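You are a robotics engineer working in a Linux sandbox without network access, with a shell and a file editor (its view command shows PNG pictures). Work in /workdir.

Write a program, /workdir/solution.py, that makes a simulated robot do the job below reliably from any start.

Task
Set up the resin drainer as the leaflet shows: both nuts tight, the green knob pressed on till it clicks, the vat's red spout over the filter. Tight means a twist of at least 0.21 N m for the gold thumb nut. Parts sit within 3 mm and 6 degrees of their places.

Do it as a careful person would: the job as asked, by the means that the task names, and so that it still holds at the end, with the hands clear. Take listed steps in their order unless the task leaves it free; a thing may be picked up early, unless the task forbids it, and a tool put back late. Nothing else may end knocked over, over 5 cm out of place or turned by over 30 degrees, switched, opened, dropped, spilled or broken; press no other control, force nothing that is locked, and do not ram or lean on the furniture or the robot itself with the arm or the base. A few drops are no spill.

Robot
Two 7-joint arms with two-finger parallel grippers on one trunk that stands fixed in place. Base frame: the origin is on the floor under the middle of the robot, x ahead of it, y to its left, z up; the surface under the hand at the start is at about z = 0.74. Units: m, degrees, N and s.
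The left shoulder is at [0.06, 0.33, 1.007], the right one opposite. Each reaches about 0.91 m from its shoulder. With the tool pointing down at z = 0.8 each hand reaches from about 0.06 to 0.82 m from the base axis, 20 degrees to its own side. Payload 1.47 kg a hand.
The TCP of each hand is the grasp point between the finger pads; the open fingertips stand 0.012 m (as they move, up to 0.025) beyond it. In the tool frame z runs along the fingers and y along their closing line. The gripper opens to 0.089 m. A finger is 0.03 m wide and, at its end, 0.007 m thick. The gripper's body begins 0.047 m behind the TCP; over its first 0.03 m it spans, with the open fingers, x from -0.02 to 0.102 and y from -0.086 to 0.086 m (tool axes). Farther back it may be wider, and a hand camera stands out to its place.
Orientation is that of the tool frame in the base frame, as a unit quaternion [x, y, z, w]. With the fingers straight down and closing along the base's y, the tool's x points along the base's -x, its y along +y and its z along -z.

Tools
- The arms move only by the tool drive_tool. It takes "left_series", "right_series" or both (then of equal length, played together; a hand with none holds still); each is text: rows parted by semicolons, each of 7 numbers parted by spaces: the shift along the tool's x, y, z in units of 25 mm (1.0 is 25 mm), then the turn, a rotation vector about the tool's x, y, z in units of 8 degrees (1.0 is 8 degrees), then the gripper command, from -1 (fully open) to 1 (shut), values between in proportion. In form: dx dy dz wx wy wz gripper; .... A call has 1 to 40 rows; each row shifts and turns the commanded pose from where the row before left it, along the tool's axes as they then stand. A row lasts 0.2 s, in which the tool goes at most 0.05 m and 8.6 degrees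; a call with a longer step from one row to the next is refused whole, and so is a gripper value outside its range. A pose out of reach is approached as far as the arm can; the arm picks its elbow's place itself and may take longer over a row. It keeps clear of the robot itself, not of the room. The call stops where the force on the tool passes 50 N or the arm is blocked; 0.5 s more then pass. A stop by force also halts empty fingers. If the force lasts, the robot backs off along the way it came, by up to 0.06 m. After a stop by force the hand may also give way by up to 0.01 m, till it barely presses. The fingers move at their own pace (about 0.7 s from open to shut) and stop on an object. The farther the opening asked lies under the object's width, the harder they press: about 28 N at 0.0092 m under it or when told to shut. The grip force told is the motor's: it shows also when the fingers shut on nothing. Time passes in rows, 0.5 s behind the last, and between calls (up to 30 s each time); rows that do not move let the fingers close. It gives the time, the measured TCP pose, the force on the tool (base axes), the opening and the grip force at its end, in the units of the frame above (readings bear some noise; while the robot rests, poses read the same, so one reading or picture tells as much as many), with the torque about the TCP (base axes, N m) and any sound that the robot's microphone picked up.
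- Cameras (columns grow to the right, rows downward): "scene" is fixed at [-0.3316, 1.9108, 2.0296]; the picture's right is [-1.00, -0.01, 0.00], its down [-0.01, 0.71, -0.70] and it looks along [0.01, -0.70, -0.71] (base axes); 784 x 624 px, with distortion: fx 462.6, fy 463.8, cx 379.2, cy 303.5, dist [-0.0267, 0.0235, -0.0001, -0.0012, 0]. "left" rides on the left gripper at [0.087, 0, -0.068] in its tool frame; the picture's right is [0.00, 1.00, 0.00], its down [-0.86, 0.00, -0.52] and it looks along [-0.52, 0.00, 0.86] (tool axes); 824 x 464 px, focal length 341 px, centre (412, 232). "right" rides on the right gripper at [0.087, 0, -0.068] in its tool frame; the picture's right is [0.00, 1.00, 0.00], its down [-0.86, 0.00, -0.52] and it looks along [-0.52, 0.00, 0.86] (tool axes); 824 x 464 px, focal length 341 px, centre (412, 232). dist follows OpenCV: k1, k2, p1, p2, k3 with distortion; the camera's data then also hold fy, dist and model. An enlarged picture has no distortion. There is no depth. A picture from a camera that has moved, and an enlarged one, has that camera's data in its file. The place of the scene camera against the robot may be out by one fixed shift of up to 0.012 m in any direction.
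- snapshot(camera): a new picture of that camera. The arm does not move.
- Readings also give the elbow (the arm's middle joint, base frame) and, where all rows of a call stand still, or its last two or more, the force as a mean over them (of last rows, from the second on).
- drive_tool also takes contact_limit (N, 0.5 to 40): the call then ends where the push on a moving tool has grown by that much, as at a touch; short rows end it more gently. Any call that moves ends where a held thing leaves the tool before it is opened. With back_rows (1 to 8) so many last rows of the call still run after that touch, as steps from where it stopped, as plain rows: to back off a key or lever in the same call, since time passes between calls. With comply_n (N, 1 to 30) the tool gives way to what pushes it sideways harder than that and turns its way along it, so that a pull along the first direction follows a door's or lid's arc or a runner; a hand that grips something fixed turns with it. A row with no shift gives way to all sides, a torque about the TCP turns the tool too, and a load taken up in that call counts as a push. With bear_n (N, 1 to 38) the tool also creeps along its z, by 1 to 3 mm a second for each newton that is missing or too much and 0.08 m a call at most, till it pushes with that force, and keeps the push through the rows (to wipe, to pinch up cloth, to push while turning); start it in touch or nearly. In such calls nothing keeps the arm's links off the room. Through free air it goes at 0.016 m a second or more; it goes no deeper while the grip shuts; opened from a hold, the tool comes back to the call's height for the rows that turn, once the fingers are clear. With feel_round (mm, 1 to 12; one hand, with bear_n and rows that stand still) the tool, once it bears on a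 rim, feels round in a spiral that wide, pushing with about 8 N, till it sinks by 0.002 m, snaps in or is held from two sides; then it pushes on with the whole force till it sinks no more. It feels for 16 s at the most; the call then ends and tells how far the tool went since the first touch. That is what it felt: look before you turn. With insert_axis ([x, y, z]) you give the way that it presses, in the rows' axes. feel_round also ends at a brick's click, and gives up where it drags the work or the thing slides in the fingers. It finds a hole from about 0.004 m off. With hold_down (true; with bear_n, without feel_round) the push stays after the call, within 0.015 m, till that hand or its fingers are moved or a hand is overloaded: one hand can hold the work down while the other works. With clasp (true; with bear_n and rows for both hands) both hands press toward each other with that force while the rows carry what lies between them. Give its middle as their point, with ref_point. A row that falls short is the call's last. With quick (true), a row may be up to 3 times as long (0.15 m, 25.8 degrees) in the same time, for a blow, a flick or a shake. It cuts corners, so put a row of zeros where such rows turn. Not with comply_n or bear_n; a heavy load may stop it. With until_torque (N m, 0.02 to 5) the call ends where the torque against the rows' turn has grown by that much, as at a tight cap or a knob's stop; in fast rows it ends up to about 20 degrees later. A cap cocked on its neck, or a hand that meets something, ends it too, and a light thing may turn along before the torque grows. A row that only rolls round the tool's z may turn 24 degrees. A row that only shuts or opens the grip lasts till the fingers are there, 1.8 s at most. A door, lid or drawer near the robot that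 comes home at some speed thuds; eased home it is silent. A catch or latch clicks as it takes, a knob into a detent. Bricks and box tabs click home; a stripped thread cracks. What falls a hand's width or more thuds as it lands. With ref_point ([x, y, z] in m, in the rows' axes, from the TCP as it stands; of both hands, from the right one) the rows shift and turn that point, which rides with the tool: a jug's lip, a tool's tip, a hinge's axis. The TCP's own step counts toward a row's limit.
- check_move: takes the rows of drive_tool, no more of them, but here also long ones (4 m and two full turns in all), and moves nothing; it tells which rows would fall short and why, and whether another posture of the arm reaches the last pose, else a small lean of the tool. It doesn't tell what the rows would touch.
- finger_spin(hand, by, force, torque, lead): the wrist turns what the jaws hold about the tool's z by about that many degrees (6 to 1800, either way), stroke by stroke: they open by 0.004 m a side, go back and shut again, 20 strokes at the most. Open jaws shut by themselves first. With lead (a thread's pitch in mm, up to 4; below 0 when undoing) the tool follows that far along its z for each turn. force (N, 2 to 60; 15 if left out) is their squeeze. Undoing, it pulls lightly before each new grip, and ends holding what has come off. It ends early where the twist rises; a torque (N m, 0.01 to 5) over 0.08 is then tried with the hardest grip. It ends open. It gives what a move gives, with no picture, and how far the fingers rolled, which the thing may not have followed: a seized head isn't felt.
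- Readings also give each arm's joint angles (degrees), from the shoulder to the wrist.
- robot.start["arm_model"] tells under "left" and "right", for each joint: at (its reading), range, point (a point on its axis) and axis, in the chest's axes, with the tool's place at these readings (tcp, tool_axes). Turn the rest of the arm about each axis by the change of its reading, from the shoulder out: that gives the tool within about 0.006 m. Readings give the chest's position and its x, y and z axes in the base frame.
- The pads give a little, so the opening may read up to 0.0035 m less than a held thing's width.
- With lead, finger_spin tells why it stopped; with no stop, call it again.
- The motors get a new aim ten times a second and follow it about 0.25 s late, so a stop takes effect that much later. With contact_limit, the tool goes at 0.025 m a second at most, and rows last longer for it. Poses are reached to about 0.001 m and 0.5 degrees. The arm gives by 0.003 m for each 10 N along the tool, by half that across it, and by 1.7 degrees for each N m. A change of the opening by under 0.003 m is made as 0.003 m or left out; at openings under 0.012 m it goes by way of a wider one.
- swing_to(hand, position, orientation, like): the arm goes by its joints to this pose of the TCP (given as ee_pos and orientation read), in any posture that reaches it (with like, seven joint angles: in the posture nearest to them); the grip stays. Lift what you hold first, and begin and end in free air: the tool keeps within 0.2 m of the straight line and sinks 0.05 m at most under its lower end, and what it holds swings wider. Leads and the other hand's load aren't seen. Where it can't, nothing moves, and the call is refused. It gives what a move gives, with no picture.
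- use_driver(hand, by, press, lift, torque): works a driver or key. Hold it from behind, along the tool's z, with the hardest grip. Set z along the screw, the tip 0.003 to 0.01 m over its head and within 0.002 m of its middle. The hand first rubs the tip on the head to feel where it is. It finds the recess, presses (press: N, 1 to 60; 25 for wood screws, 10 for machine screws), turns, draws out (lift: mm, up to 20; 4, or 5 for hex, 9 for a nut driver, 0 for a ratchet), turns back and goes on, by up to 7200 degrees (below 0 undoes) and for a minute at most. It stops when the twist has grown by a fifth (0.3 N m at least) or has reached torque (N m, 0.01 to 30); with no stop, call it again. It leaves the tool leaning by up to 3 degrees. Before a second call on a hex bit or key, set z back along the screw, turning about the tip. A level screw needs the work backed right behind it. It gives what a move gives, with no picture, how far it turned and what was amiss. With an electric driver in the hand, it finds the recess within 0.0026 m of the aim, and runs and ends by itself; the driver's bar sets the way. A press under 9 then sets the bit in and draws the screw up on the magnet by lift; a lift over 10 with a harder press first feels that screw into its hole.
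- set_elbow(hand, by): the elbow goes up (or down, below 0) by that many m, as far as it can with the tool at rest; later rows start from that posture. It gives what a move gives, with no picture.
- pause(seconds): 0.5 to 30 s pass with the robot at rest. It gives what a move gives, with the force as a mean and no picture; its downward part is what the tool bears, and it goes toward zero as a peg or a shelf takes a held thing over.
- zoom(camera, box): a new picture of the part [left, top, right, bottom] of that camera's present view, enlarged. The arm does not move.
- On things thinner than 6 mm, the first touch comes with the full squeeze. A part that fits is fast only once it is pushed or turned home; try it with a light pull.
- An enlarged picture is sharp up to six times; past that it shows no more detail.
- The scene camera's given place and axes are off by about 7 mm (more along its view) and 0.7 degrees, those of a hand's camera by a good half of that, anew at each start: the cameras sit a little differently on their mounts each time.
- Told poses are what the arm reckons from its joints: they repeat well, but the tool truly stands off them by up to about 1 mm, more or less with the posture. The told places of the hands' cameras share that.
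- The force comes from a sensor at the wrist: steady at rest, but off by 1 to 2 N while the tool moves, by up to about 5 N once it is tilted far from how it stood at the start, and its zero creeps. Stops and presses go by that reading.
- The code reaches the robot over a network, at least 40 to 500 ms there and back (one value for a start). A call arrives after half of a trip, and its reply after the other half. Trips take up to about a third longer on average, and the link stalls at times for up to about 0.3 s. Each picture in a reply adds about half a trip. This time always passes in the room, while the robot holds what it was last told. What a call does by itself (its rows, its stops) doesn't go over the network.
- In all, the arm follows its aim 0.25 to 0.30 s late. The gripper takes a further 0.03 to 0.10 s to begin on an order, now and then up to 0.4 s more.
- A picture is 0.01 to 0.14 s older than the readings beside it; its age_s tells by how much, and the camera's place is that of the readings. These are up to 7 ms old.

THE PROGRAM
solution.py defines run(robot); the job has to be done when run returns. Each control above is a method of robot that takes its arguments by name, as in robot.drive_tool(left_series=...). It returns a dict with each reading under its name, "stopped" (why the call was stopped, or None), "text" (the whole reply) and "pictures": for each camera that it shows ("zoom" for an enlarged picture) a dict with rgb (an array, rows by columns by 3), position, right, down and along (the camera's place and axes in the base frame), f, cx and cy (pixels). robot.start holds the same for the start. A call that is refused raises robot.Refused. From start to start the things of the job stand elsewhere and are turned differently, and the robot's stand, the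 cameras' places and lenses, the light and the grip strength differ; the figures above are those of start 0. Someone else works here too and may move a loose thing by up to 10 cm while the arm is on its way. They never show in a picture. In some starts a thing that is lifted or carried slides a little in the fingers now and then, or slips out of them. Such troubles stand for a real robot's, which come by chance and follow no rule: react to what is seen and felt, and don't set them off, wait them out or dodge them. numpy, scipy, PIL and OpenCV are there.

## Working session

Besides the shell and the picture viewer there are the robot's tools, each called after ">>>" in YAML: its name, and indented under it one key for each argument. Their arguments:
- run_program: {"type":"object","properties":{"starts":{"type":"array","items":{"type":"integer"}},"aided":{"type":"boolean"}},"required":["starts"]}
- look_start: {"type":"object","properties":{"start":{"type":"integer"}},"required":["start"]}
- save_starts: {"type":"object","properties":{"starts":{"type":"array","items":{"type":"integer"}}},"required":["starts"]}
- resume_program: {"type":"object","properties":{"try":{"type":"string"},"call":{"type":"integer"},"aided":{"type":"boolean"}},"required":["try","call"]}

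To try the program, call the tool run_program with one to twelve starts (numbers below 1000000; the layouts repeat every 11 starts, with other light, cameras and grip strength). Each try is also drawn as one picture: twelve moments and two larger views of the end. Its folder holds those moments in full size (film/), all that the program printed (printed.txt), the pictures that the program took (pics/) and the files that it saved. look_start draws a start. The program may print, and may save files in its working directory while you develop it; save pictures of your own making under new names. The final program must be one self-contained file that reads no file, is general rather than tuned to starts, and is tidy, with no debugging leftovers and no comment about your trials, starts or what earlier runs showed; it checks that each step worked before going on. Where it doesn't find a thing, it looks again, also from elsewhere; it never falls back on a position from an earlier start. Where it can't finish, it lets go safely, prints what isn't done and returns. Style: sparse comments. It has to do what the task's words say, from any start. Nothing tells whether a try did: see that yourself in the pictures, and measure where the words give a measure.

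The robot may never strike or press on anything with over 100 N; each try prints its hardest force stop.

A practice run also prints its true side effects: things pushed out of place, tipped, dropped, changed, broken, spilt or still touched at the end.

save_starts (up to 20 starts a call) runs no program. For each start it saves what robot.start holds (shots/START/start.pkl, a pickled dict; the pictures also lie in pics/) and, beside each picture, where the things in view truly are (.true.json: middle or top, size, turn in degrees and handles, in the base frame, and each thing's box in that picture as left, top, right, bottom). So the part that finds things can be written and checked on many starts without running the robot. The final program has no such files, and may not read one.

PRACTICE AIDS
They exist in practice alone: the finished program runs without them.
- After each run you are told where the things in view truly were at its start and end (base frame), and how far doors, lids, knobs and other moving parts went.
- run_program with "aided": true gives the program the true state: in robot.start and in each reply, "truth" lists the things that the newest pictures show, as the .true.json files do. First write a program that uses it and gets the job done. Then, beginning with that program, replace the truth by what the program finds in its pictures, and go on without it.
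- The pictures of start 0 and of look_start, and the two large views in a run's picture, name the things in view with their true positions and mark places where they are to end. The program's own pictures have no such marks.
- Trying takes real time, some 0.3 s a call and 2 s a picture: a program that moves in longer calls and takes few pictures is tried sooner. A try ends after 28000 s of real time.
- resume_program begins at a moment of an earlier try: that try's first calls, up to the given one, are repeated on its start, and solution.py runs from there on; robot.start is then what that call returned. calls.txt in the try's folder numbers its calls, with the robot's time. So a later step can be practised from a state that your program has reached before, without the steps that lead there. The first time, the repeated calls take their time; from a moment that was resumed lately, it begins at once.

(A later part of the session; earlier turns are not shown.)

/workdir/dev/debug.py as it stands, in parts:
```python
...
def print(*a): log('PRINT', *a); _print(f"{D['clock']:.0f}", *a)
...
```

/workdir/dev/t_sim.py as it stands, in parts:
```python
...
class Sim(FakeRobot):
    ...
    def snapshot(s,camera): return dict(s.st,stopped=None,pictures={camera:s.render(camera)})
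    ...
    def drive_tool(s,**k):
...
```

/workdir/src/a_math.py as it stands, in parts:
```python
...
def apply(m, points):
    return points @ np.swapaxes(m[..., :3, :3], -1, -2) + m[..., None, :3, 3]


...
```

```bash
cd /workdir && cat > solution.py <<'EOF'
import numpy as np
from scipy.spatial.transform import Rotation
def run(robot):
    s = dict(robot.start); h = 'left' if s['left_grasp_force'] > 10 else 'right'
    w = s[h + '_opening']; g = float(np.clip(1 - 2 * (w - 0.015) / 0.0888, -1, 1))
    p0 = np.array(s[h + '_ee_pos']); R0 = Rotation.from_quat(s[h + '_orientation']); D = 0.03
    def pose(): return np.array(s[h + '_ee_pos']), Rotation.from_quat(s[h + '_orientation'])
    def go(tag, goal, n, rest=0, **o):
        p, R = pose(); d = R.inv().apply(goal - p) / n / 0.025; t = np.degrees((R.inv() * R0).as_rotvec()) / n / 8
        rows = [f"{d[0]:.4f} {d[1]:.4f} {d[2]:.4f} {t[0]:.4f} {t[1]:.4f} {t[2]:.4f} {g:.3f}"] * n + [f"0 0 0 0 0 0 {g:.3f}"] * rest
        try: r = robot.drive_tool(**{h + '_series': ';'.join(rows)}, **o)
        except robot.Refused as e: print(tag, 'refused', e); return
        s.update(r); p, R = pose()
        if tag: print(tag, ((p - p0) * 1000).round(1), np.degrees((R * R0.inv()).as_rotvec()).round(1), r[h + '_ft_force'], bool(r['stopped']))
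        return r
    def truth():
        p, R = pose(); t = robot.snapshot(camera=h)['truth']
        print('   ', [(x['name'][-6:], ((np.array(x['centre']) - (p if 'base' not in x['name'] else 0)) * 1000).round(0).tolist(), x['tilt']) for x in t if np.linalg.norm(np.array(x['centre']) - p) < 0.07 or 'base' in x['name']])
    down = np.array([0, 0, -1.0]); n = int(D / 0.0016)
    truth()
    for off in ((2.5, 0), (0, -2.5), (-2.5, 2), (2, 3)):
        q = p0 + np.array([*off, 0]) / 1000
        go('', q, 2); go('plain', q + down * D, n, contact_limit=3)
        p, R = pose(); ax = R.inv().apply(down).tolist(); t0 = s['clock']
        r = robot.drive_tool(**{h + '_series': ';'.join([f"0 0 0 0 0 0 {g:.3f}"] * 2)}, bear_n=5, feel_round=5, insert_axis=ax); s.update(r); p, R = pose()
        print('feel', round(r['clock'] - t0, 1), ((p - p0) * 1000).round(1), np.degrees((R * R0.inv()).as_rotvec()).round(1), r[h + '_ft_force'], r['stopped'], [l for l in r['text'].split('\n') if not l.startswith(('left', 'right', 'clock', 'chest', 'truth'))][:2] if off[0] == 2.5 else '', [k for k in r if not k.startswith(('left', 'right', 'chest'))] if off[0] == 2.5 else '')
        go('', pose()[0] * [1, 1, 0] + p0 * [0, 0, 1], 14); go('', p0, 1)
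        truth()
EOF
```

```text
(no output)
```

>>> resume_program:
  try: "013_start4"
  call: 267
  aided: true

```text
start 4: the program ran to its end; ended at 462 s after 25 calls; force stops 0; side effects: ds knob is still touched; picture: runs/019_start4/film.png
truly, at the start (base frame, m): drainer base middle [0.55, 0.09, 0.761], turned -14.0 degrees; square post middle [0.673, 0.455, 0.837], turned -90.0 degrees; square post middle [0.673, 0.39, 0.837], turned -90.0 degrees; small brown bottle middle [0.916, 0.247, 0.79], turned 89.0 degrees; blue funnel middle [0.836, 0.396, 0.767], turned 145.0 degrees; pink filter middle [0.476, 0.292, 0.759], turned -96.0 degrees; yellow cradle middle [0.43, -0.165, 0.769], turned 71.0 degrees; small black vat middle [0.698, -0.252, 0.754], turned -13.0 degrees; orange scraper middle [0.598, 0.267, 0.808], turned -90.0 degrees; red bottle top middle [0.753, 0.488, 0.749], turned 110.0 degrees; wooden spindle middle [0.67, -0.065, 0.812], turned -127.0 degrees; short paper roll middle [0.487, 0.486, 0.795], turned 174.0 degrees; gold thumb nut middle [0.747, -0.44, 0.747], turned 163.0 degrees; gold thumb nut middle [0.68, -0.428, 0.747], turned -151.0 degrees; green knob middle [0.808, 0.24, 0.749], turned 11.0 degrees; wooden parts block middle [0.628, 0.365, 0.757], turned -90.0 degrees
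truly, at the end (base frame, m): drainer base middle [0.55, 0.09, 0.761], turned -14.0 degrees; square post middle [0.673, 0.455, 0.837], turned -90.0 degrees; square post middle [0.673, 0.39, 0.837], turned -90.0 degrees; small brown bottle middle [0.54, 0.051, 0.804], turned -1.0 degrees; blue funnel middle [0.54, 0.05, 0.863], turned 131.0 degrees; pink filter middle [0.541, 0.05, 0.883], turned -95.0 degrees; yellow cradle middle [0.43, -0.165, 0.769], turned 71.0 degrees; small black vat middle [0.698, -0.252, 0.754], turned -13.0 degrees; orange scraper middle [0.426, 0.08, 0.816], turned 165.0 degrees; red bottle top middle [0.469, 0.052, 0.781], turned -90.0 degrees; wooden spindle middle [0.636, 0.027, 0.826], turned -110.0 degrees; short paper roll middle [0.636, 0.027, 0.825], turned 45.0 degrees; gold thumb nut middle [0.747, -0.44, 0.747], turned 163.0 degrees; gold thumb nut middle [0.68, -0.428, 0.747], turned -151.0 degrees; green knob middle [0.637, 0.026, 0.907], turned -33.0 degrees; leaflet middle [0.884, -0.23, 0.873], turned -88.0 degrees
    [('r base', [550.0, 90.0, 761.0], 0), ('n knob', [0.0, -3.0, -21.0], 3)]
plain [ 2.5 -0.8 -2.8] [ 0.1 -0.1  0.1] [0.0, 0.4, 0.9] True
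feel 17.2 [-2.1  1.4 -2.8] [-0.4 -0.1  0.2] [0.5, -0.1, 5.0] None ['the left tool went since the first touch: [-0.0049, 0.002, 0.0002]'] ['stopped', 'text', 'clock', 'the left tool went since the first touch', 'truth', 'pictures']
    [('r base', [550.0, 90.0, 761.0], 0), ('n knob', [0.0, -2.0, -21.0], 2)]
plain [ 0.5 -2.2 -2.8] [ 0.1 -0.   0.2] [0.2, 0.2, 1.3] True
feel 17.2 [-4.5 -0.4 -2.8] [-0.3 -0.   0.2] [0.9, 0.2, 5.4] None  
    [('r base', [550.0, 90.0, 761.0], 0), ('n knob', [0.0, -3.0, -21.0], 1)]
plain [ -2.2   1.5 -12.6] [-0.  -0.3 -0.1] [0.2, 0.1, 1.8] True
feel 17.2 [  0.1   6.  -12.7] [-0.1 -0.2 -0. ] [-0.2, -0.4, 5.7] None  
    [('r base', [550.0, 90.0, 761.0], 0), ('n knob', [0.0, -2.0, -21.0], 1)]
plain [ 3.2  2.6 -2.8] [ 0.1  0.1 -0.2] [0.1, -0.1, 1.2] True
feel 17.2 [ 0.7  7.  -2.2] [-0.  -0.3 -0.1] [-0.1, -0.6, 5.7] None  
    [('r base', [550.0, 90.0, 761.0], 0), ('n knob', [0.0, -2.0, -21.0], 0)]
```

>>> resume_program:
  try: "013_start4"
  call: 397
  aided: true

```text
start 4: the program ran to its end; ended at 608 s after 25 calls; force stops 0; side effects: ds cradle is still touched; picture: runs/020_start4/film.png
truly, at the start (base frame, m): drainer base middle [0.55, 0.09, 0.761], turned -14.0 degrees; square post middle [0.673, 0.455, 0.837], turned -90.0 degrees; square post middle [0.673, 0.39, 0.837], turned -90.0 degrees; small brown bottle middle [0.916, 0.247, 0.79], turned 89.0 degrees; blue funnel middle [0.836, 0.396, 0.767], turned 145.0 degrees; pink filter middle [0.476, 0.292, 0.759], turned -96.0 degrees; yellow cradle middle [0.43, -0.165, 0.769], turned 71.0 degrees; small black vat middle [0.698, -0.252, 0.754], turned -13.0 degrees; orange scraper middle [0.598, 0.267, 0.808], turned -90.0 degrees; red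 bottle top middle [0.753, 0.488, 0.749], turned 110.0 degrees; wooden spindle middle [0.67, -0.065, 0.812], turned -127.0 degrees; short paper roll middle [0.487, 0.486, 0.795], turned 174.0 degrees; gold thumb nut middle [0.747, -0.44, 0.747], turned 163.0 degrees; gold thumb nut middle [0.68, -0.428, 0.747], turned -151.0 degrees; green knob middle [0.808, 0.24, 0.749], turned 11.0 degrees; wooden parts block middle [0.628, 0.365, 0.757], turned -90.0 degrees
truly, at the end (base frame, m): drainer base middle [0.55, 0.09, 0.761], turned -14.0 degrees; square post middle [0.649, 0.106, 0.845], turned -104.0 degrees; square post middle [0.471, 0.151, 0.845], turned 166.0 degrees; small brown bottle middle [0.54, 0.051, 0.804], turned -1.0 degrees; blue funnel middle [0.54, 0.05, 0.863], turned 131.0 degrees; pink filter middle [0.541, 0.05, 0.883], turned -95.0 degrees; yellow cradle middle [0.555, 0.116, 0.97], turned -15.0 degrees; small black vat middle [0.698, -0.252, 0.754], turned -13.0 degrees; orange scraper middle [0.426, 0.08, 0.816], turned 165.0 degrees; red bottle top middle [0.469, 0.052, 0.781], turned -90.0 degrees; short paper roll middle [0.638, 0.027, 0.825], turned 89.0 degrees; gold thumb nut middle [0.747, -0.44, 0.747], turned 163.0 degrees; gold thumb nut middle [0.68, -0.428, 0.747], turned -151.0 degrees; green knob middle [0.637, 0.027, 0.896], turned -33.0 degrees; wooden parts block middle [0.628, 0.365, 0.757], turned -90.0 degrees
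    [('r base', [550.0, 90.0, 761.0], 0), ('cradle', [-13.0, -46.0, -2.0], 0)]
plain [ 2.2  0.1 -2.9] [-0.1  0.1  0. ] [-0.2, 0.2, 0.0] True
feel 17.3 [ 4.4  4.4 -4.3] [-0.1  0.8  0. ] [-0.5, -0.3, 3.4] None ['the left tool went since the first touch: [0.0023, 0.0044, -0.0008]'] ['stopped', 'text', 'clock', 'the left tool went since the first touch', 'truth', 'pictures']
    [('r base', [550.0, 90.0, 761.0], 0), ('cradle', [-12.0, -46.0, -2.0], 0)]
plain [-0.4 -2.3 -4.2] [-0.3  0.6  0.3] [-0.2, 0.5, -0.1] True
feel 17.2 [-4.6 -0.3 -4. ] [-0.4  0.5  0.4] [0.1, -0.4, 3.3] None  
    [('r base', [550.0, 90.0, 761.0], 0), ('cradle', [-12.0, -45.0, -2.0], 1)]
plain [-1.7  1.9 -3. ] [-0.3 -0.2 -0. ] [-0.5, 0.2, 0.0] True
feel 17.2 [-6.3  3.5 -3.1] [-0.4 -0.2 -0. ] [-0.3, 0.1, 2.9] None  
    [('r base', [550.0, 90.0, 761.0], 0), ('cradle', [-12.0, -45.0, -2.0], 1)]
plain [ 3.6  3.2 -3.5] [-0.4 -0.2  0.4] [-0.5, 0.0, 1.9] True
feel 17.2 [ 4.7  8.3 -3.5] [-0.7 -0.2  0.4] [-0.3, -0.1, 3.6] None  
    [('r base', [550.0, 90.0, 761.0], 0), ('cradle', [-12.0, -46.0, -1.0], 1)]
```

>>> resume_program:
  try: "013_start4"
  call: 439
  aided: true

```text
start 4: the program ran to its end; ended at 657 s after 25 calls; force stops 0; side effects: ds nut1 is still touched; picture: runs/021_start4/film.png
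truly, at the start (base frame, m): drainer base middle [0.55, 0.09, 0.761], turned -14.0 degrees; square post middle [0.673, 0.455, 0.837], turned -90.0 degrees; square post middle [0.673, 0.39, 0.837], turned -90.0 degrees; small brown bottle middle [0.916, 0.247, 0.79], turned 89.0 degrees; blue funnel middle [0.836, 0.396, 0.767], turned 145.0 degrees; pink filter middle [0.476, 0.292, 0.759], turned -96.0 degrees; yellow cradle middle [0.43, -0.165, 0.769], turned 71.0 degrees; small black vat middle [0.698, -0.252, 0.754], turned -13.0 degrees; orange scraper middle [0.598, 0.267, 0.808], turned -90.0 degrees; red bottle top middle [0.753, 0.488, 0.749], turned 110.0 degrees; wooden spindle middle [0.67, -0.065, 0.812], turned -127.0 degrees; short paper roll middle [0.487, 0.486, 0.795], turned 174.0 degrees; gold thumb nut middle [0.747, -0.44, 0.747], turned 163.0 degrees; gold thumb nut middle [0.68, -0.428, 0.747], turned -151.0 degrees; green knob middle [0.808, 0.24, 0.749], turned 11.0 degrees; wooden parts block middle [0.628, 0.365, 0.757], turned -90.0 degrees
truly, at the end (base frame, m): drainer base middle [0.55, 0.09, 0.761], turned -14.0 degrees; square post middle [0.649, 0.106, 0.845], turned -104.0 degrees; square post middle [0.471, 0.151, 0.845], turned 166.0 degrees; small brown bottle middle [0.54, 0.051, 0.804], turned -1.0 degrees; blue funnel middle [0.54, 0.05, 0.863], turned 131.0 degrees; pink filter middle [0.541, 0.05, 0.883], turned -95.0 degrees; yellow cradle middle [0.556, 0.115, 0.945], turned -14.0 degrees; small black vat middle [0.698, -0.252, 0.754], turned -13.0 degrees; orange scraper middle [0.426, 0.08, 0.816], turned 165.0 degrees; red bottle top middle [0.469, 0.052, 0.781], turned -90.0 degrees; short paper roll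 middle [0.638, 0.027, 0.825], turned 89.0 degrees; gold thumb nut middle [0.747, -0.44, 0.747], turned 163.0 degrees; gold thumb nut middle [0.472, 0.152, 0.946], turned -60.0 degrees; green knob middle [0.637, 0.027, 0.896], turned -33.0 degrees; wooden parts block middle [0.628, 0.365, 0.757], turned -90.0 degrees
    [('r base', [550.0, 90.0, 761.0], 0), ('mb nut', [2.0, 1.0, -23.0], 0)]
plain [ 2.8  0.7 -2.6] [ 0.1 -0.1 -0.1] [-0.2, 0.0, 0.4] True
feel 17.2 [-1.4  2.4 -2.4] [ 0.3 -0.3 -0.2] [0.3, -0.6, 4.9] None ['the right tool went since the first touch: [-0.0044, 0.0019, 0.0001]'] ['stopped', 'text', 'clock', 'the right tool went since the first touch', 'truth', 'pictures']
    [('r base', [550.0, 90.0, 761.0], 0), ('mb nut', [1.0, 0.0, -23.0], 1)]
plain [ 0.6 -2.5 -2.5] [ 0.1 -0.1 -0.1] [-0.1, -0.3, 0.3] True
feel 17.2 [-4.   0.5 -2.5] [ 0.4 -0.3 -0.1] [0.6, -0.4, 5.2] None  
    [('r base', [550.0, 90.0, 761.0], 0), ('mb nut', [2.0, -0.0, -22.0], 1)]
plain [-2.3  1.8 -2.5] [ 0.2 -0.1 -0.1] [0.1, -0.3, 0.4] True
feel 17.2 [-6.7  3.9 -2.4] [ 0.4 -0.4 -0.2] [0.6, -0.5, 5.2] None  
    [('r base', [550.0, 90.0, 761.0], 0), ('mb nut', [1.0, 0.0, -23.0], 0)]
plain [ 2.5  3.8 -2.7] [-0.  -0.  -0.1] [0.3, -0.1, 0.4] True
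feel 17.2 [ 4.2  9.1 -2.4] [ 0.3 -0.2  0.2] [-0.5, -0.3, 4.9] None  
    [('r base', [550.0, 90.0, 761.0], 0), ('mb nut', [2.0, 1.0, -23.0], 0)]
```

>>> resume_program:
  try: "013_start0"
  call: 277
  aided: true

```text
start 0: the program ran to its end; ended at 503 s after 25 calls; force stops 0; side effects: ds spindle is still touched; picture: runs/022_start0/film.png
truly, at the start (base frame, m): drainer base middle [0.581, -0.031, 0.761], turned -170.0 degrees; square post middle [0.686, 0.344, 0.837], turned -85.0 degrees; square post middle [0.692, 0.279, 0.837], turned -85.0 degrees; small brown bottle middle [0.667, 0.438, 0.79], turned 94.0 degrees; blue funnel middle [0.833, 0.351, 0.767], turned -92.0 degrees; pink filter middle [0.45, 0.399, 0.759], turned -104.0 degrees; yellow cradle middle [0.48, -0.299, 0.769], turned 39.0 degrees; small black vat middle [0.694, -0.259, 0.754], turned 3.0 degrees; orange scraper middle [0.628, 0.15, 0.808], turned -85.0 degrees; red bottle top middle [0.914, 0.29, 0.749], turned 10.0 degrees; wooden spindle middle [0.493, 0.109, 0.812], turned 172.0 degrees; short paper roll middle [0.468, 0.274, 0.795], turned -84.0 degrees; gold thumb nut middle [0.704, -0.437, 0.747], turned 164.0 degrees; gold thumb nut middle [0.614, -0.451, 0.747], turned -177.0 degrees; green knob middle [0.803, -0.052, 0.749], turned 52.0 degrees; wooden parts block middle [0.649, 0.25, 0.757], turned -85.0 degrees
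truly, at the end (base frame, m): drainer base middle [0.581, -0.031, 0.761], turned -170.0 degrees; square post middle [0.686, 0.344, 0.837], turned -84.0 degrees; square post middle [0.31, 0.319, 0.831], turned -165.0 degrees; small brown bottle middle [0.574, 0.008, 0.804], turned 43.0 degrees; blue funnel middle [0.351, 0.16, 0.767], turned 179.0 degrees; pink filter middle [0.45, 0.399, 0.759], turned -104.0 degrees; yellow cradle middle [0.48, -0.299, 0.769], turned 39.0 degrees; small black vat middle [0.694, -0.259, 0.754], turned 3.0 degrees; orange scraper middle [0.688, 0.029, 0.816], turned -170.0 degrees; red bottle top middle [0.636, 0.035, 0.763], turned 35.0 degrees; wooden spindle middle [0.476, -0.01, 0.846], turned 151.0 degrees; short paper roll middle [0.468, 0.274, 0.795], turned -84.0 degrees; green knob middle [0.803, -0.052, 0.749], turned 52.0 degrees; wooden parts block middle [0.65, 0.25, 0.757], turned -84.0 degrees
    [('r base', [581.0, -31.0, 761.0], 0), ('pindle', [0.0, -1.0, -41.0], 0)]
plain [ 2.   0.  -3.3] [ 0.  -0.2  0. ] [-0.4, 0.2, 0.3] True
feel 6.8 [  0.9   2.1 -19.4] [-0.2  0.9 -0.1] [0.0, 0.4, 0.3] stopped in row 2 (left hand): it sank and bears again, or is held from two sides; the commanded pose is now the measured one ['the left tool went since the first touch: [-0.0012, 0.0024, -0.0158]', 'stopped in row 2 (left hand): it sank and bears again, or is held from two sides; the commanded pose is now the measured one'] ['stopped', 'text', 'clock', 'the left tool went since the first touch', 'stopped in row 2 (left hand)', 'truth', 'pictures']
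    [('r base', [581.0, -31.0, 761.0], 0), ('pindle', [-0.0, -1.0, -40.0], 1)]
plain [ 0.1 -2.9 -3.6] [-0.2  0.1 -0. ] [-0.3, 0.2, 0.2] True
feel 10.8 [  2.1   1.5 -19.5] [-0.2  0.9 -0.3] [-0.1, 0.6, 0.0] stopped in row 2 (left hand): it sank and bears again, or is held from two sides; the commanded pose is now the measured one  
    [('r base', [581.0, -31.0, 761.0], 0), ('pindle', [-0.0, 0.0, -40.0], 0)]
plain [-2.7  2.2 -4. ] [-0.1 -0.1  0.2] [-0.4, 0.3, 0.1] True
feel 8.3 [  0.9  -1.1 -19.5] [ 0.3 -0.4  0.4] [-0.6, 0.3, -0.4] stopped in row 2 (left hand): it sank and bears again, or is held from two sides; the commanded pose is now the measured one  
    [('r base', [581.0, -31.0, 761.0], 0), ('pindle', [-1.0, 0.0, -41.0], 1)]
plain [ 2.1  1.8 -4. ] [ 0.3 -0.  -0.3] [-0.3, 0.1, 0.2] True
feel 6.2 [  1.5  -0.8 -19.8] [-0.1  0.3 -0.3] [-0.1, 0.6, 0.4] stopped in row 2 (left hand): it sank and bears again, or is held from two sides; the commanded pose is now the measured one  
    [('r base', [581.0, -31.0, 761.0], 0), ('pindle', [-0.0, 0.0, -40.0], 1)]
```

```bash
cd /workdir && cat dev/debug.py && cat dev/lg.py && for s in 0 4 7 9; do echo == $s; grep -E "lower" runs/013_start$s/log.txt 2>/dev/null | head -0; ls runs/013_start$s | head -8; done
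```

```text
import pickle, time, traceback, functools, json
np.set_printoptions(precision=2, suppress=True, linewidth=220)
LOG = open('log.txt', 'a'); D = dict(clock=0, n=0, pic=0, depth=0, job=None, truth=[], t0=time.time())
_print = print
def log(*a): _print(f"{D['clock']:6.1f}", ' ' * D['depth'], *a, file=LOG, flush=True)
def print(*a): log('PRINT', *a); _print(f"{D['clock']:.0f}", *a)
NAMES = {'drainer base':'base','square post':'post','small brown bottle':'bottle','blue funnel':'funnel','pink filter':'filter','yellow cradle':'cradle','small black vat':'vat','orange scraper':'scraper','red bottle top':'cap','wooden spindle':'spindle','short paper roll':'roll','gold thumb nut':'nut','green knob':'knob','wooden parts block':'block','leaflet':'leaflet'}
def vs_truth(name, pose):
    p = apply(pose, part(name).mesh.points); c = middle(name, pose)
    ts = [t for t in D['truth'] if NAMES.get(t['name']) == kind(name)]
    if not ts: return ''
    t = min(ts, key=lambda t: np.linalg.norm(np.array(t['centre']) - c))
    return f"T{((c - t['centre']) * 1000).round(1)} tilt {lean(pose):.1f}/{t['tilt']}" + ('' if part(name).round else f" yaw {wrap(heading(pose) - t['yaw'], 360 / part(name).symmetry):.1f}")
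def dd(a, b, name):
    return f"d{((middle(name, b) - middle(name, a)) * 1000).round(1)} {np.degrees(np.linalg.norm(turn_between(a, b))):.1f}deg"
_call = Rig.call
def call(self, name, **k):
    r = _call(self, name, **k); D['clock'] = r.get('clock', D['clock']); D['n'] += 1
    if 'truth' in r and r.get('pictures'): D['truth'] = r['truth']
    h = k.get('hand') or k.get('camera') or ('left' if 'left_series' in k else 'right')
    if name not in ('snapshot', 'zoom'):
        rows = k.get(h + '_series', '').count(';') + 1; o = {a: b for a, b in k.items() if a in ('contact_limit', 'until_torque')}
        log(f"#{D['n']}", name[:5], h[0], rows if name == 'drive_tool' else '', o or '', 'p', (np.array(r[h + '_ee_pos']) * 1000).round(1), 'F', r[h + '_ft_force'], 'M', r[h + '_moment'], 'w', round(r[h + '_opening'] * 1000, 1), r[h + '_grasp_force'],
            'q', np.array(r[h + '_joint angles']).round().astype(int).tolist() if name == 'swing_to' or 'until_torque' in k else '', ('STOP ' + r['stopped'][:110]) if r.get('stopped') else '', ('HEARD ' + str(r['heard'])) if r.get('heard') else '')
    return r
Rig.call = call
_view = Rig.view
def view(self, hand, picture):
    v = _view(self, hand, picture); D['pic'] += 1; v.id, v.hand, v.opening, v.call = D['pic'], hand, self.opening(hand), D['n']; return v
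Rig.view = view
def keep(v, tag):
    j = D['job']; bodies = j.world.bodies('leaflet') + v.screens[1:]
    im = np.clip(v.rgb * 1.25, 0, 255).astype('u1')
    for i, (m, p) in enumerate(bodies):
        if v.faces(m, p):
            o = Outline(v, m, p, bodies[:i] + bodies[i + 1:], 90)
            for u in v.project(apply(p, o.local))[0]: cv2.circle(im, (int(round(u[0])), int(round(u[1]))), 1, (255, 255, 0) if i >= len(j.world.bodies('leaflet')) else (0, 255, 255), -1)
    cv2.imwrite(f'v{v.id:03d}_{tag}.jpg', im[..., ::-1], [1, 85])
    pickle.dump(dict(call=v.call, told=v.told, f=v.f, centre=v.centre, hand=v.hand, tool=v.tool, opening=v.opening, arm=v.arm, mount=v.lens.mount, green=v.lens.green, poses=dict(j.world.poses), placed=set(j.world.placed), on=dict(j.world.on), low=j.world.low, high=j.world.high,
                     held=j.held and (j.held.name, j.held.pose, part(j.held.name).grips.index(j.held.grip)), truth=D['truth'], joints={h: j.rig.joints(h) for h in HANDS}), open(f'v{v.id:03d}.pkl', 'wb'))
def trace(cls, name, before=None, after=None):
    f = getattr(cls, name)
    def g(self, *a, **k):
        if isinstance(self, Worker): D['job'] = self
        if before: log('>', name, before(self, *a, **k)); D['depth'] += 1
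        t = time.process_time()
        try: r = f(self, *a, **k)
        finally:
            if before: D['depth'] -= 1
        if after:
            s = after(self, r, *a, **k)
            if s is not None: log('<', name, s, f'[{time.process_time() - t:.0f}s]' if time.process_time() - t > 2 else '')
        return r
    setattr(cls, name, g)
def desc(t): return 'None' if not t else f"{t.name} {t.pick.hand[0]} g{part(t.name).grips.index(t.pick.grip)}({t.pick.grip.tilt}) {t.pick.cost:.1f}+{t.put.cost:.1f}={t.cost:.1f} {sorted(t.blockers) or ''} to {t.goal[:2, 3].round(3)}"
for n in ('install', 'set_aside', 'screw', 'search'): trace(Job, n, lambda s, name, *a, **k: '==== ' + name)
for n in ('press_knob', 'put_away', 'insert', 'set_down', 'finish', 'release'): trace(Job, n, lambda s, *a, **k: '==')
trace(Job, 'fetch', lambda s, t, *a: desc(t))
trace(Job, 'survey', lambda s: '', lambda s, r: (sorted(s.world.lost), [np.r_[l.mount[:3, 3] * 1000, np.degrees(turn_between(np.eye(4), l.mount))].round(1).tolist() for l in s.rig.lens.values()], s.world.low, s.world.high))
trace(Job, 'lower', None, lambda s, r, goal, *a: f"height {r * 1000:.1f} off {((s.rig.tool(s.held.hand) @ s.held.pose - goal)[:2, 3] * 1000).round(1)}")
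trace(Job, 'tighten', None, lambda s, r, *a: r)
trace(Job, 'confirm', None, lambda s, r, hand, name: f"{name} seat {dd(s.world.seat(name), s.world.poses[name], name)}")
trace(Tactics, 'wrench', None, lambda s, r, name: r[0] and (r[0].hand, r[0].grip.tilt, r[1]))
trace(World, 'find', None, lambda s, r, name, *a, **k: f"{name} {r:.2f} " + (f"{middle(name, s.poses[name]).round(3)} on {s.on.get(name)} {vs_truth(name, s.poses[name])}" if name in s.poses else ''))
trace(Rig, 'circle', None, lambda s, r, h, c, *a, **k: f"{r[0]:.1f} {r[1]} twist {s.twist_about(h, c):.3f}")
_sup = Guess.support; _tint = tint
def support(self, *a): r = _sup(self, *a); D.setdefault('sup', []).append(round(float(r), 2)); D['npts'] = sum(len(o.local) for o in self.outlines); return r
def tint(*a): D['tint'] = r = _tint(*a); return r
Guess.support = support
_refit = World.refit
def refit(self, name, views, slack=None):
    a = self.poses[name]; D['sup'] = []; r = _refit(self, name, views, slack)
    if r is not None or slack: log(' refit', f'v{views[0].id}', name, r, D['sup'], D.get('npts'), 'tint %.2f %.2f %d' % D['tint'], dd(a, self.poses[name], name), vs_truth(name, self.poses[name]))
    return r
World.refit = refit
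_fh = Worker.fit_held
def fit_held(self, view):
    h = self.held; a = h.pose; D['sup'] = []; _fh(self, view)
    log(' held', f'v{view.id}', h.name, D['sup'], D.get('npts'), dd(a, h.pose, h.name), vs_truth(h.name, view.tool @ h.pose))
Worker.fit_held = fit_held
_pic = Worker.picture
def flush():
    if D.get('last'): keep(*D['last']); D['last'] = None
def picture(self, hand, close=None):
    flush(); v = _pic(self, hand, close); D['last'] = v, (self.held.name if self.held else 'look') + ('_z' if close is not None else ''); return v
Worker.picture = picture
_call2 = Rig.call
def call2(self, name, **k):
    flush(); return _call2(self, name, **k)
Rig.call = call2
_run = run
def run(robot):
    try: _run(robot)
    except Exception:
        log(traceback.format_exc()); _print('CRASH', traceback.format_exc()[-300:])
    finally: log('real', round(time.time() - D['t0']), 'cpu', round(time.process_time()), 'calls', D['n'], 'pics', D['pic'])
import sys,re
# brief view of a log: lg.py FILE [from to] ; -a all lines
a=[x for x in sys.argv[1:] if x[0]!='-']; full='-a' in sys.argv
lo,hi=(float(a[1]),float(a[2])) if len(a)>2 else (0,1e9)
f=a[0] if a[0].endswith('txt') else f'/workdir/runs/{a[0].replace("_","_start")}/log.txt'
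for l in open(f):
    l=l.rstrip()
    try: t=float(l[:6])
    except: print(l); continue
    if not lo<=t<=hi: continue
    l=re.sub(r' +',' ',l); l=re.sub(r'STOP stopped in row (\d+) \(\w+ hand\): (the force on the tool changed|the torque).*?(HEARD|$)',r'STOP\1 \3',l); l=l.replace("{'contact_limit': ",'{').replace(' tilt 0.0/0','').replace(', ',' ').replace(' q ',' ')
    if '-m' not in sys.argv: l=re.sub(r' M \[.*?\]','',l)
    if full: print(l[:190]); continue
    show=any(k in l for k in ('PRINT','< lower','< confirm','< tighten','HEARD','> fetch','< wrench','> search','real '))
    m=re.search(r'(refit|held) v\d+ (\w+) (\w+ )?\[([\d. ]*)\]',l)
    if m:
        s=[float(x) for x in m[4].split()]
        T=re.search(r'T\[(.*?)\]',l); T=max(abs(float(x)) for x in T[1].split()) if T else 0
        if m[1]=='refit' and (m[3]!='True ' or s[0]<0.5): show=True
        if m[1]=='held':
            d=max(abs(float(x)) for x in re.search(r' d\[(.*?)\]',l)[1].split())
            show=d>1.5
        if T>3.2 and '-t' in sys.argv: show=True
    if show: print(l[:170])
== 0
calls.txt
film
film.png
log.txt
pics
printed.txt
solution.py
v010.pkl
== 4
calls.txt
film
film.png
log.txt
pics
printed.txt
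solution.py
v010.pkl
== 7
calls.txt
film
film.png
log.txt
pics
printed.txt
solution.py
v010.pkl
== 9
calls.txt
film
film.png
log.txt
pics
printed.txt
solution.py
v010.pkl
```

```bash
cd /workdir && cat src/e_view.py src/g_plan.py
```

```text
# ---------------------------------------------------------------- pictures and edge fitting

# Each colour is a stretch in (log R/G, log B/G), counted from the bench's green.
HUES = {"bench": ((-0.08, -0.04), (0.05, 0.04)), "blue": ((0.08, 0.38), (-0.2, 0.9)),
        "lime": ((-0.05, -0.38), (-0.12, -0.9)), "pink": ((0.58, 0.24), (0.95, 0.38)),
        "red": ((0.88, 0.11), (1.5, 0.05)), "orange": ((0.8, -0.1), (0.95, -0.7)),
        "yellow": ((0.5, -0.4), (0.48, -1.2)), "wood": ((0.44, -0.07), (0.58, -0.2)),
        "grey": ((0.26, 0.2), (0.4, 0.08)), "cream": ((0.33, 0.04), (0.38, -0.04))}


def hue_table():
    grid = np.stack(np.meshgrid(*[np.arange(-100, 100) / 50] * 2, indexing="ij"), -1)
    likeness = {}
    for name, ends in HUES.items():
        a, b = np.array(ends)
        share = np.clip((grid - a) @ (b - a) / ((b - a) ** 2).sum(), 0, 1)[..., None]
        likeness[name] = np.exp(-np.linalg.norm(grid - a - share * (b - a), axis=-1) / 0.03)
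    total = sum(likeness.values())
    return {name: (value / total).astype(np.float32).ravel() for name, value in likeness.items()}


HUE_TABLE = hue_table()


class Lens:
    """What is learnt about a hand camera: how it truly sits, and how it renders the bench."""

    def __init__(self):
        self.mount, self.green = np.eye(4), None


class View:
    """One picture of a hand camera."""

    def __init__(self, picture, lens, tool, opening, arm):
        self.lens, self.tool, self.arm = lens, tool, arm
        self.told = frame(picture["position"], Rotation.from_matrix(np.column_stack(
            [picture["right"], picture["down"], picture["along"]])).as_matrix())
        self.f, self.centre = picture["f"], np.array([picture["cx"], picture["cy"]]) - 0.5
        self.picture, self.rgb = picture, picture["rgb"]
        self.size = np.array(self.rgb.shape[1::-1])
        smooth = cv2.GaussianBlur(self.rgb.astype(np.float32), (0, 0), 0.8)
        tone = np.sqrt(smooth + 8.0)
        self.tone = 2.0 * tone - 1.3 * tone.mean(2, keepdims=True)
        self.screens = [(finger_mesh(opening, 1.5), tool)]
        logs = np.log(cv2.GaussianBlur(smooth, (0, 0), 0.8) + 6.0)
        if lens.green is None:
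            uv = self.project(np.mgrid[0.25:1:40j, -0.45:0.45:40j, BENCH:BENCH:1j].reshape(3, -1).T)[0]
            seen = logs[tuple(uv[self.inside(uv)].astype(int).T[::-1])]
            greenness = seen[:, 1] - seen[:, 0]
            lens.green = np.median(seen[greenness > np.percentile(greenness, 50)], axis=0)
        logs -= lens.green
        cell = np.clip((logs[..., ::2] - logs[..., 1:2]) * 50 + 100.5, 0, 199).astype(np.uint16)
        self.hue, self.light = cell[..., 0] * 200 + cell[..., 1], logs[..., 1].astype(np.float16)

    @property
    def camera(self):
        return self.told @ self.lens.mount

    def colour(self, names, where=...):
        """How much each pixel looks like one of the colours."""
        hue, light = self.hue[where], self.light[where].astype(np.float32)
        likeness = [HUE_TABLE[name][hue] for name in names if name in HUES]
        if "black" in names:
            likeness.append(np.clip((-0.55 - light) / 0.2, 0, 1) * (1 - HUE_TABLE["bench"][hue]))
        if "white" in names:
            likeness.append(np.clip((light + 0.25) / 0.2, 0, 1) * HUE_TABLE["grey"][hue] + HUE_TABLE["cream"][hue])
        return np.minimum(sum(likeness), 1)

    def project(self, points):
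        camera = self.camera
        local = (points - camera[:3, 3]) @ camera[:3, :3]
        return self.f * local[..., :2] / np.maximum(local[..., 2:], 1e-3) + self.centre, local[..., 2]

    def inside(self, uv, border=0):
        return ((uv >= border) & (uv <= self.size - 1 - border)).all(-1)

    def faces(self, mesh, pose):
        uv, depth = self.project(apply(pose, mesh.points))
        return (depth > 0.03).any() and (uv.max(0) > 0).all() and (uv.min(0) < self.size).all()

    def eye(self, pose):
        return (inverse(pose) @ self.camera)[:3, 3]

    def shaded(self, points, balls):
        """Which points (rows) lie behind which balls (columns)."""
        eye = self.camera[:3, 3]
        rays, centres = points - eye, balls[:, :3] - eye
        along = unit(rays) @ centres.T
        return (((centres ** 2).sum(1) - along ** 2 < balls[:, 3] ** 2) & (along > -balls[:, 3])
                & (along - balls[:, 3] < np.linalg.norm(rays, axis=1)[:, None]))

    def hidden(self, points, bodies):
        """Which points lie behind the robot or one of the (mesh, pose) bodies."""
        uv, depth = self.project(points)
        out, bodies = self.shaded(points, self.arm).any(1), self.screens + bodies
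        bounds = np.array([[*apply(pose, mesh.middle[None])[0], mesh.radius] for mesh, pose in bodies])
        for k in np.flatnonzero(self.shaded(points, bounds).any(0)):
            mesh, pose = bodies[k]
            t, z = self.project(apply(pose, mesh.facing(self.eye(pose))[0]))
            t, z = t[z.min(1) > 0.005], z[z.min(1) > 0.005]
            if not len(t):
                continue
            near = np.flatnonzero(~out & ((uv >= t.min((0, 1))) & (uv <= t.max((0, 1)))).all(1))
            corners = np.concatenate([t, np.ones((len(t), 3, 1))], 2)
            flat = np.abs(np.linalg.det(corners)) < 1e-3
            if not len(near) or flat.all():
                continue
            weights = np.linalg.inv(corners[~flat]).transpose(2, 1, 0).astype(np.float32)
            w = np.column_stack([uv[near], np.ones(len(near))]).astype(np.float32) @ weights
            i, j = np.nonzero(w.min(0) >= 0)
            surface = 1 / (w[:, i, j].T / z[~flat][j]).sum(1)
            out[near[i[surface < depth[near[i]] - 0.002]]] = True
        return out

    def cover(self, bodies, balls=()):
        """A mask of the bodies and balls, a little wide."""
        mask = np.zeros(self.hue.shape, np.uint8)
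        for mesh, pose in bodies:
            t, z = self.project(apply(pose, mesh.facing(self.eye(pose))[0]))
            for corners in t[z.min(1) > 0.005].round().astype(np.int32):
                cv2.fillConvexPoly(mask, corners, 1)
        for ball in balls:
            uv, depth = self.project(ball[:3])
            if depth > ball[3]:
                cv2.circle(mask, (int(uv[0]), int(uv[1])), int(1.2 * self.f * ball[3] / depth), 1, -1)
        return cv2.dilate(mask, np.ones((7, 7), np.uint8)).astype(np.float32)

    def plan(self, image, z, corner, cell, shape):
        """The image as it lies on the level z: rows along x, columns along y."""
        camera = self.camera
        lens = np.array([[self.f, 0, self.centre[0]], [0, self.f, self.centre[1]], [0, 0, 1]])
        warp = lens @ camera[:3, :3].T @ np.column_stack([Y * cell, X * cell, [*corner, z] - camera[:3, 3]])
        ahead = warp[2, 0] * np.arange(shape[1]) + warp[2, 1] * np.arange(shape[0])[:, None] + warp[2, 2] > 0.03
        flat = cv2.warpPerspective(image, warp, shape[::-1], flags=cv2.INTER_LINEAR | cv2.WARP_INVERSE_MAP)
        return flat * ahead[..., None]

    def sample(self, image, uv):
        uv = uv.astype(np.float32)
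        return cv2.remap(image, uv[..., 0], uv[..., 1], cv2.INTER_LINEAR, borderMode=cv2.BORDER_REPLICATE)


class Outline:
    """Points on the edges that a body shows in a view, and the contrast met across each."""

    def __init__(self, view, mesh, pose, others, count=900):
        self.view = view
        shown = mesh.facing(view.eye(pose))[1]
        uv, depth = view.project(apply(pose, mesh.edges[shown]))
        length = np.linalg.norm(uv[:, 1] - uv[:, 0], axis=1) * (depth.min(1) > 0.03)
        total = np.concatenate([[0], np.cumsum(length)])
        marks = np.arange(1.0, total[-1], max(3.0, total[-1] / 8000))
        k = np.searchsorted(total, marks) - 1
        share = ((marks - total[k]) / length[k])[:, None]
        local = mesh.edges[shown[k], 0] * (1 - share) + mesh.edges[shown[k], 1] * share
        world = apply(pose, local)
        keep = np.flatnonzero(view.inside(view.project(world)[0], 4))
        keep = keep[::len(keep) // count + 1]
        keep = keep[~view.hidden(world[keep], [(mesh, pose), *others])]
        self.edge, self.share = shown[k[keep]], share[keep]
        self.local, self.along = local[keep], unit(uv[k[keep], 1] - uv[k[keep], 0])
        self.across = self.along[:, ::-1] * [1, -1]

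    def scan(self, pose, reach):
        """Read the contrast up to reach (m) to both sides of the edges at this pose."""
        view, camera = self.view, self.view.camera
        self.world = apply(pose, self.local)
        uv, depth = view.project(self.world)
        self.scale = view.f / np.maximum(depth, 0.03)
        self.pixels = int(np.clip(reach * np.median(self.scale), 3, 70))
        steps = np.arange(-self.pixels - 1, self.pixels + 2)[:, None]
        line = uv[:, None] + steps * self.across[:, None]
        profile = sum(view.sample(view.tone, line + s * self.along[:, None]) for s in (-1.5, 0, 1.5)) / 3
        self.contrast = np.linalg.norm(profile[:, 2:] - profile[:, :-2], axis=2) * view.inside(line[:, 1:-1], 1)
        tilt = -(self.across * (uv - view.centre)).sum(1) / view.f
        self.slope = np.column_stack([self.across, tilt]) @ camera[:3, :3].T * self.scale[:, None]

    def jacobian(self, origin):
        """Pixels across each edge per shift and turn of the body about origin."""
        return np.hstack([self.slope, np.cross(self.world - origin, self.slope)])

    def merit(self):
        """How much of an edge there is at each offset."""
        c = self.contrast
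        ridge = c - 0.7 * cv2.blur(c, (9, 1))
        return np.sqrt(np.clip(ridge / 1.2, 0, 1)).astype(np.float32)

    def nearest(self):
        """Offset (pixels) of the best edge near each point, and a weight for it."""
        c, rows = self.contrast, np.arange(len(self.contrast))
        offsets = np.arange(1, c.shape[1] - 1) - self.pixels
        peak = (c[:, 1:-1] >= c[:, :-2]) & (c[:, 1:-1] > c[:, 2:])
        score = peak * np.sqrt(c[:, 1:-1]) * np.exp(-(offsets / self.pixels) ** 2)
        k = score.argmax(1)
        a, b, d = c[rows, k], c[rows, k + 1], c[rows, k + 2]
        found = offsets[k] + np.clip(0.5 * (a - d) / np.minimum(a - 2 * b + d, -1e-6), -0.5, 0.5)
        return found, np.clip((b - 0.2) / 0.5, 0, 1) * peak[rows, k]


# ---------------------------------------------------------------- planning

HOME = np.array([15.0, -25.0, 0.0, 120.0, 0.0, 80.0, 0.0])


class Stroke:
    """A straight move to or from a working pose, with the jaws' opening and what they hold."""

    def __init__(self, world=(0, 0, 0), back=0.0, opening=WIDEST, load=None, cost=0.0):
        self.world, self.back, self.opening, self.load, self.cost = np.array(world, float), back, opening, load, cost

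    def poses(self, working, share):
        return shift(*self.world * share) @ working @ shift(0, 0, -self.back * share)

    def shares(self, step):
        return np.linspace(0, 1, int((np.linalg.norm(self.world) + self.back) / step) + 2)


class Way:
    """How one hand comes to a working pose and leaves it."""

    def __init__(self, hand, index, pose, come, go, joints, cost, blockers):
        self.hand, self.index, self.pose, self.come, self.go = hand, index, pose, come, go
        self.joints, self.cost, self.blockers = joints, cost, blockers
        self.grip = None


class Planner:
    """Plans for one hand among the things as they stand now."""

    def __init__(self, rig, hand, room, poses, mate=None):
        self.hand, self.chain, self.now = hand, rig.chain[hand], rig.joints(hand)
        self.things = {name: Obstacle(part(name).solids, pose) for name, pose in poses.items()}
        self.things["room"] = Obstacle(room)
        self.trunk = trunk(rig.chain.values())
        self.mate = rig.balls(other(hand), mate, 3)

    def gaps(self, balls, skip=()):
        return {name: thing.gaps(balls) for name, thing in self.things.items() if name not in skip}

    def touching(self, name, pose, within):
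        return [known for known, gap in self.gaps(skin_balls(name, pose)[None], [name]).items() if gap[0] < within]

    def own_gap(self, arm, hand):
        """Gap of an arm and its hand to the rest of the robot."""
        both = np.concatenate([arm[:, 1:], hand], 1)
        return np.minimum.reduce([self.trunk.gaps(both), ball_gaps(both, self.mate) - 0.02,
                                  ball_gaps(hand, arm[:, :5])])

    def hand_gaps(self, poses, stroke, work, touched):
        """Gaps of the gripper and its load along a stroke; the fingers may reach round the work."""
        along = np.stack([stroke.poses(poses, share) for share in stroke.shares(0.012)], 1)
        balls = gripper_balls(stroke.opening)
        gaps = self.gaps(carried(along, balls).reshape(len(poses), -1, 4), [work])
        if stroke.load is not None:
            swept = carried(along[:, ::2], stroke.load).reshape(len(poses), -1, 4)
            for name, gap in self.gaps(swept, ["room", work, *touched]).items():
                gaps[name] = np.minimum(gaps[name], gap)
        elif work in self.things:
            gaps[work] = self.things[work].gaps(carried(along, balls).reshape(len(poses), -1, 4)) + 0.0075
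        return gaps

    def posture_cost(self, q, travel):
        elbow = self.chain.links(q)[1][:, 2, 3] - self.chain.shoulder[2]
        return (np.maximum(0, 30 - self.chain.room(q)) / 25 + np.maximum(0, 55 - q[:, 3]) / 30
                + np.maximum(0, 0.1 - elbow) * 4 + np.abs(q - HOME)[:, :6].sum(1) / 700
                + travel * np.abs(q - self.now).max(1) / 250)

    def way(self, poses, come, go, work=None, touched=(), movable=(), travel=1.0, costs=0.0):
        """The best way to one of the poses, or None. Things in movable may stand in it, at a price."""
        def price(gaps):
            total = np.zeros(len(next(iter(gaps.values()))))
            for name, gap in gaps.items():
                total += np.where(gap < 0, 4.0 if name in movable else np.inf, 0)
            near = [gap for name, gap in gaps.items() if name not in ("room", work, *touched)]
            return total + np.clip(1 - np.min(near, axis=0, initial=1) / 0.015, 0, 1)

        index = np.flatnonzero(np.linalg.norm(poses[:, :3, 3] - self.chain.shoulder, axis=1) < 0.91)
        if not len(index):
            return None
        inward, outward = (self.hand_gaps(poses[index], stroke, work, touched) for stroke in (come, go))
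        gaps = {name: np.minimum(inward.get(name, 1), outward.get(name, 1)) for name in {*inward, *outward}}
        cost = price(gaps) + (np.zeros(len(poses)) + costs)[index]
        free = np.flatnonzero(np.isfinite(cost))
        if not len(free):
            return None
        k, q = self.chain.solve(poses[index[free]], step=7.0, margin=10.0)
        k = free[k]
        cost = cost[k] + self.posture_cost(q, travel)
        order = np.argsort(cost)
        for batch in np.split(order, [40, 200, 800, 2400])[:4]:
            if not len(batch):
                break
            working, total = poses[index[k[batch]]], cost[batch]
            arms, ends, sound = [], [], np.ones(len(batch), bool)
            for stroke in (come, go):
                at = q[batch]
                for share in stroke.shares(0.03):
                    at, left = self.chain.follow(at, stroke.poses(working, share), 3 if share else 0)
                    links = self.chain.links(at)
                    arms.append(arm_balls(links))
                    sound &= (left < 5e-4) & (self.chain.room(at) > 8) & (at[:, 3] > 29)
                    sound &= self.own_gap(arms[-1], carried(links[3], gripper_balls(stroke.opening)[:14])) > 0.005
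                ends.append(at)
            arm_gaps = {name: gap - 0.004 for name, gap in self.gaps(np.concatenate(arms, 1)).items()}
            total = np.where(sound, total + price(arm_gaps), np.inf)
            best = total.argmin()
            if np.isfinite(total[best]):
                j = k[batch[best]]
                blockers = {name for name in movable if name in gaps and min(gaps[name][j], arm_gaps[name][best]) < 0}
                return Way(self.hand, index[j], working[best], come, go, ends[0][best],
                           total[best] + come.cost + go.cost, blockers)
        return None

    def sweep(self, centre, grip, work):
        """The way to where the hand can turn a gripped thing farthest clockwise about the upright, and that angle."""
        step, stroke = 7.5, Stroke(back=0.05, opening=grip.loose)
        poses = centre @ rot_z(-np.arange(0, 360, step)) @ grip.pose
        free = np.min(list(self.hand_gaps(poses, stroke, work, ()).values()), axis=0) > -0.0005
        k, q = self.chain.solve(poses, step=7.0, margin=13.0)
        k, q = k[free[k]], q[free[k]]
        alive, at, sweeps = np.arange(len(k)), q.copy(), np.zeros(len(k))
        for count in range(45):
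            index, left = (k[alive] + count) % len(poses), 0.0
            if grip.tilt:
                at, left = self.chain.follow(at, poses[index], 2)
            else:
                at[:, 6] += step * self.chain.sign[6] * (count > 0)
            sound = free[index] & (left < 5e-4) & (self.chain.room(at) > 12) & (at[:, 3] > 36)
            if count % 3 == 0 and sound.any():
                links = self.chain.links(at)
                sound &= self.own_gap(arm_balls(links), carried(links[3], gripper_balls(grip.loose)[:14])) > 0.005
                sound &= np.min(list(self.gaps(arm_balls(links)).values()), axis=0) > 0.004
            alive, at = alive[sound], at[sound]
            sweeps[alive] = count * step
            if not len(alive):
                break
        if not len(k) or sweeps.max() < 40:
            return None, 0
        cost = self.posture_cost(q, 0.5)
        for j in np.argsort(cost + 300 / np.maximum(sweeps, 1))[:20]:
            at, left = q[j:j + 1], 0.0
            for share in stroke.shares(0.02):
                at, left = self.chain.follow(at, stroke.poses(poses[k[j:j + 1]], share), 3)
            if left[0] < 5e-4 and self.chain.room(at[0]) > 8 and sweeps[j] >= 40:
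                return Way(self.hand, k[j], poses[k[j]], stroke, stroke, at[0], cost[j], set()), sweeps[j]
        return None, 0

    def clearance(self, q, opening, load):
        """Least gap of the whole arm at each posture."""
        links = self.chain.links(q)
        arm, balls = arm_balls(links), gripper_balls(opening)
        hand = carried(links[3], balls if load is None else np.concatenate([balls, load[::2]]))
        own = self.own_gap(arm, np.concatenate([hand[:, :14], hand[:, 14::6]], 1))
        return np.minimum(np.min(list(self.gaps(np.concatenate([arm, hand], 1)).values()), axis=0), own + 0.02)

    def route(self, goal, opening, load, seed=0):
        """Postures that lead to goal along free straight lines in joint space, or None."""
        ends = np.array([self.now, goal])
        end_tools, end_gaps = self.chain.tool(ends), self.clearance(ends, opening, load)

        def free(a, b):
            q = a + (b - a) * np.linspace(0, 1, int(np.linalg.norm(b - a) / 1.2) + 2)[:, None]
            for some in (q[::8], q):
                tools = self.chain.tool(some)[:, :3, 3]
                away = np.linalg.norm(tools[:, None] - end_tools[:, :3, 3], axis=2)
                needed = np.minimum(0.028, (np.minimum(end_gaps, 0.012) - 0.002 + 0.15 * away).min(1))
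                if (self.clearance(some, opening, load) < needed).any():
                    return False
            return True

        rng, nodes, known = np.random.default_rng(seed), ends, {}
        for attempt in range(7):
            if attempt:
                more = self.detours(ends, end_tools, attempt, rng)
                nodes = np.concatenate([nodes, more[self.clearance(more, opening, load) > 0.028]])
            length = np.abs(nodes[:, None] - nodes).max(2) + 0.3 * np.linalg.norm(nodes[:, None] - nodes, axis=2) + 45
            for _ in range(40):
                for (i, j), good in known.items():
                    length[i, j] = length[j, i] = length[i, j] if good else np.inf
                before = dijkstra(length, indices=1, return_predecessors=True)[1]
                if before[0] < 0:
                    break
                path = [0]
                while path[-1] != 1:
                    path.append(before[path[-1]])
                for leg in zip(path, path[1:]):
                    if leg not in known:
                        known[leg] = free(*nodes[list(leg)])
                    if not known[leg]:
                        break
                else:
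                    return nodes[path[1:]]
        return None

    def detours(self, ends, tools, attempt, rng):
        """Postures to go by: the ends raised and drawn in, then more and more scattered ones."""
        share = rng.random((12 * attempt, 1))
        q = np.concatenate([np.repeat(ends, 8, axis=0), ends[0] * (1 - share) + ends[1] * share])
        q[16:] += rng.normal(0, 8 * (attempt - 1), q[16:].shape)
        start = self.chain.tool(q)
        inward = unit((self.chain.shoulder - start[:, :3, 3]) * [1, 1, 0])
        step = inward * rng.uniform(0, 0.07 * attempt, (len(q), 1)) + Z * rng.uniform(0.03, 0.2, (len(q), 1))
        step[16:, 2] = np.maximum(0, BENCH + rng.uniform(0.25, 0.5, len(q) - 16) - start[16:, 2, 3])
        for share in np.linspace(0.25, 1, 4):
            q = self.chain.follow(q, shift(*step.T * share) @ start, 2)[0]
        return q[(self.chain.room(q) > 10) & (q[:, 3] > 35)]
```

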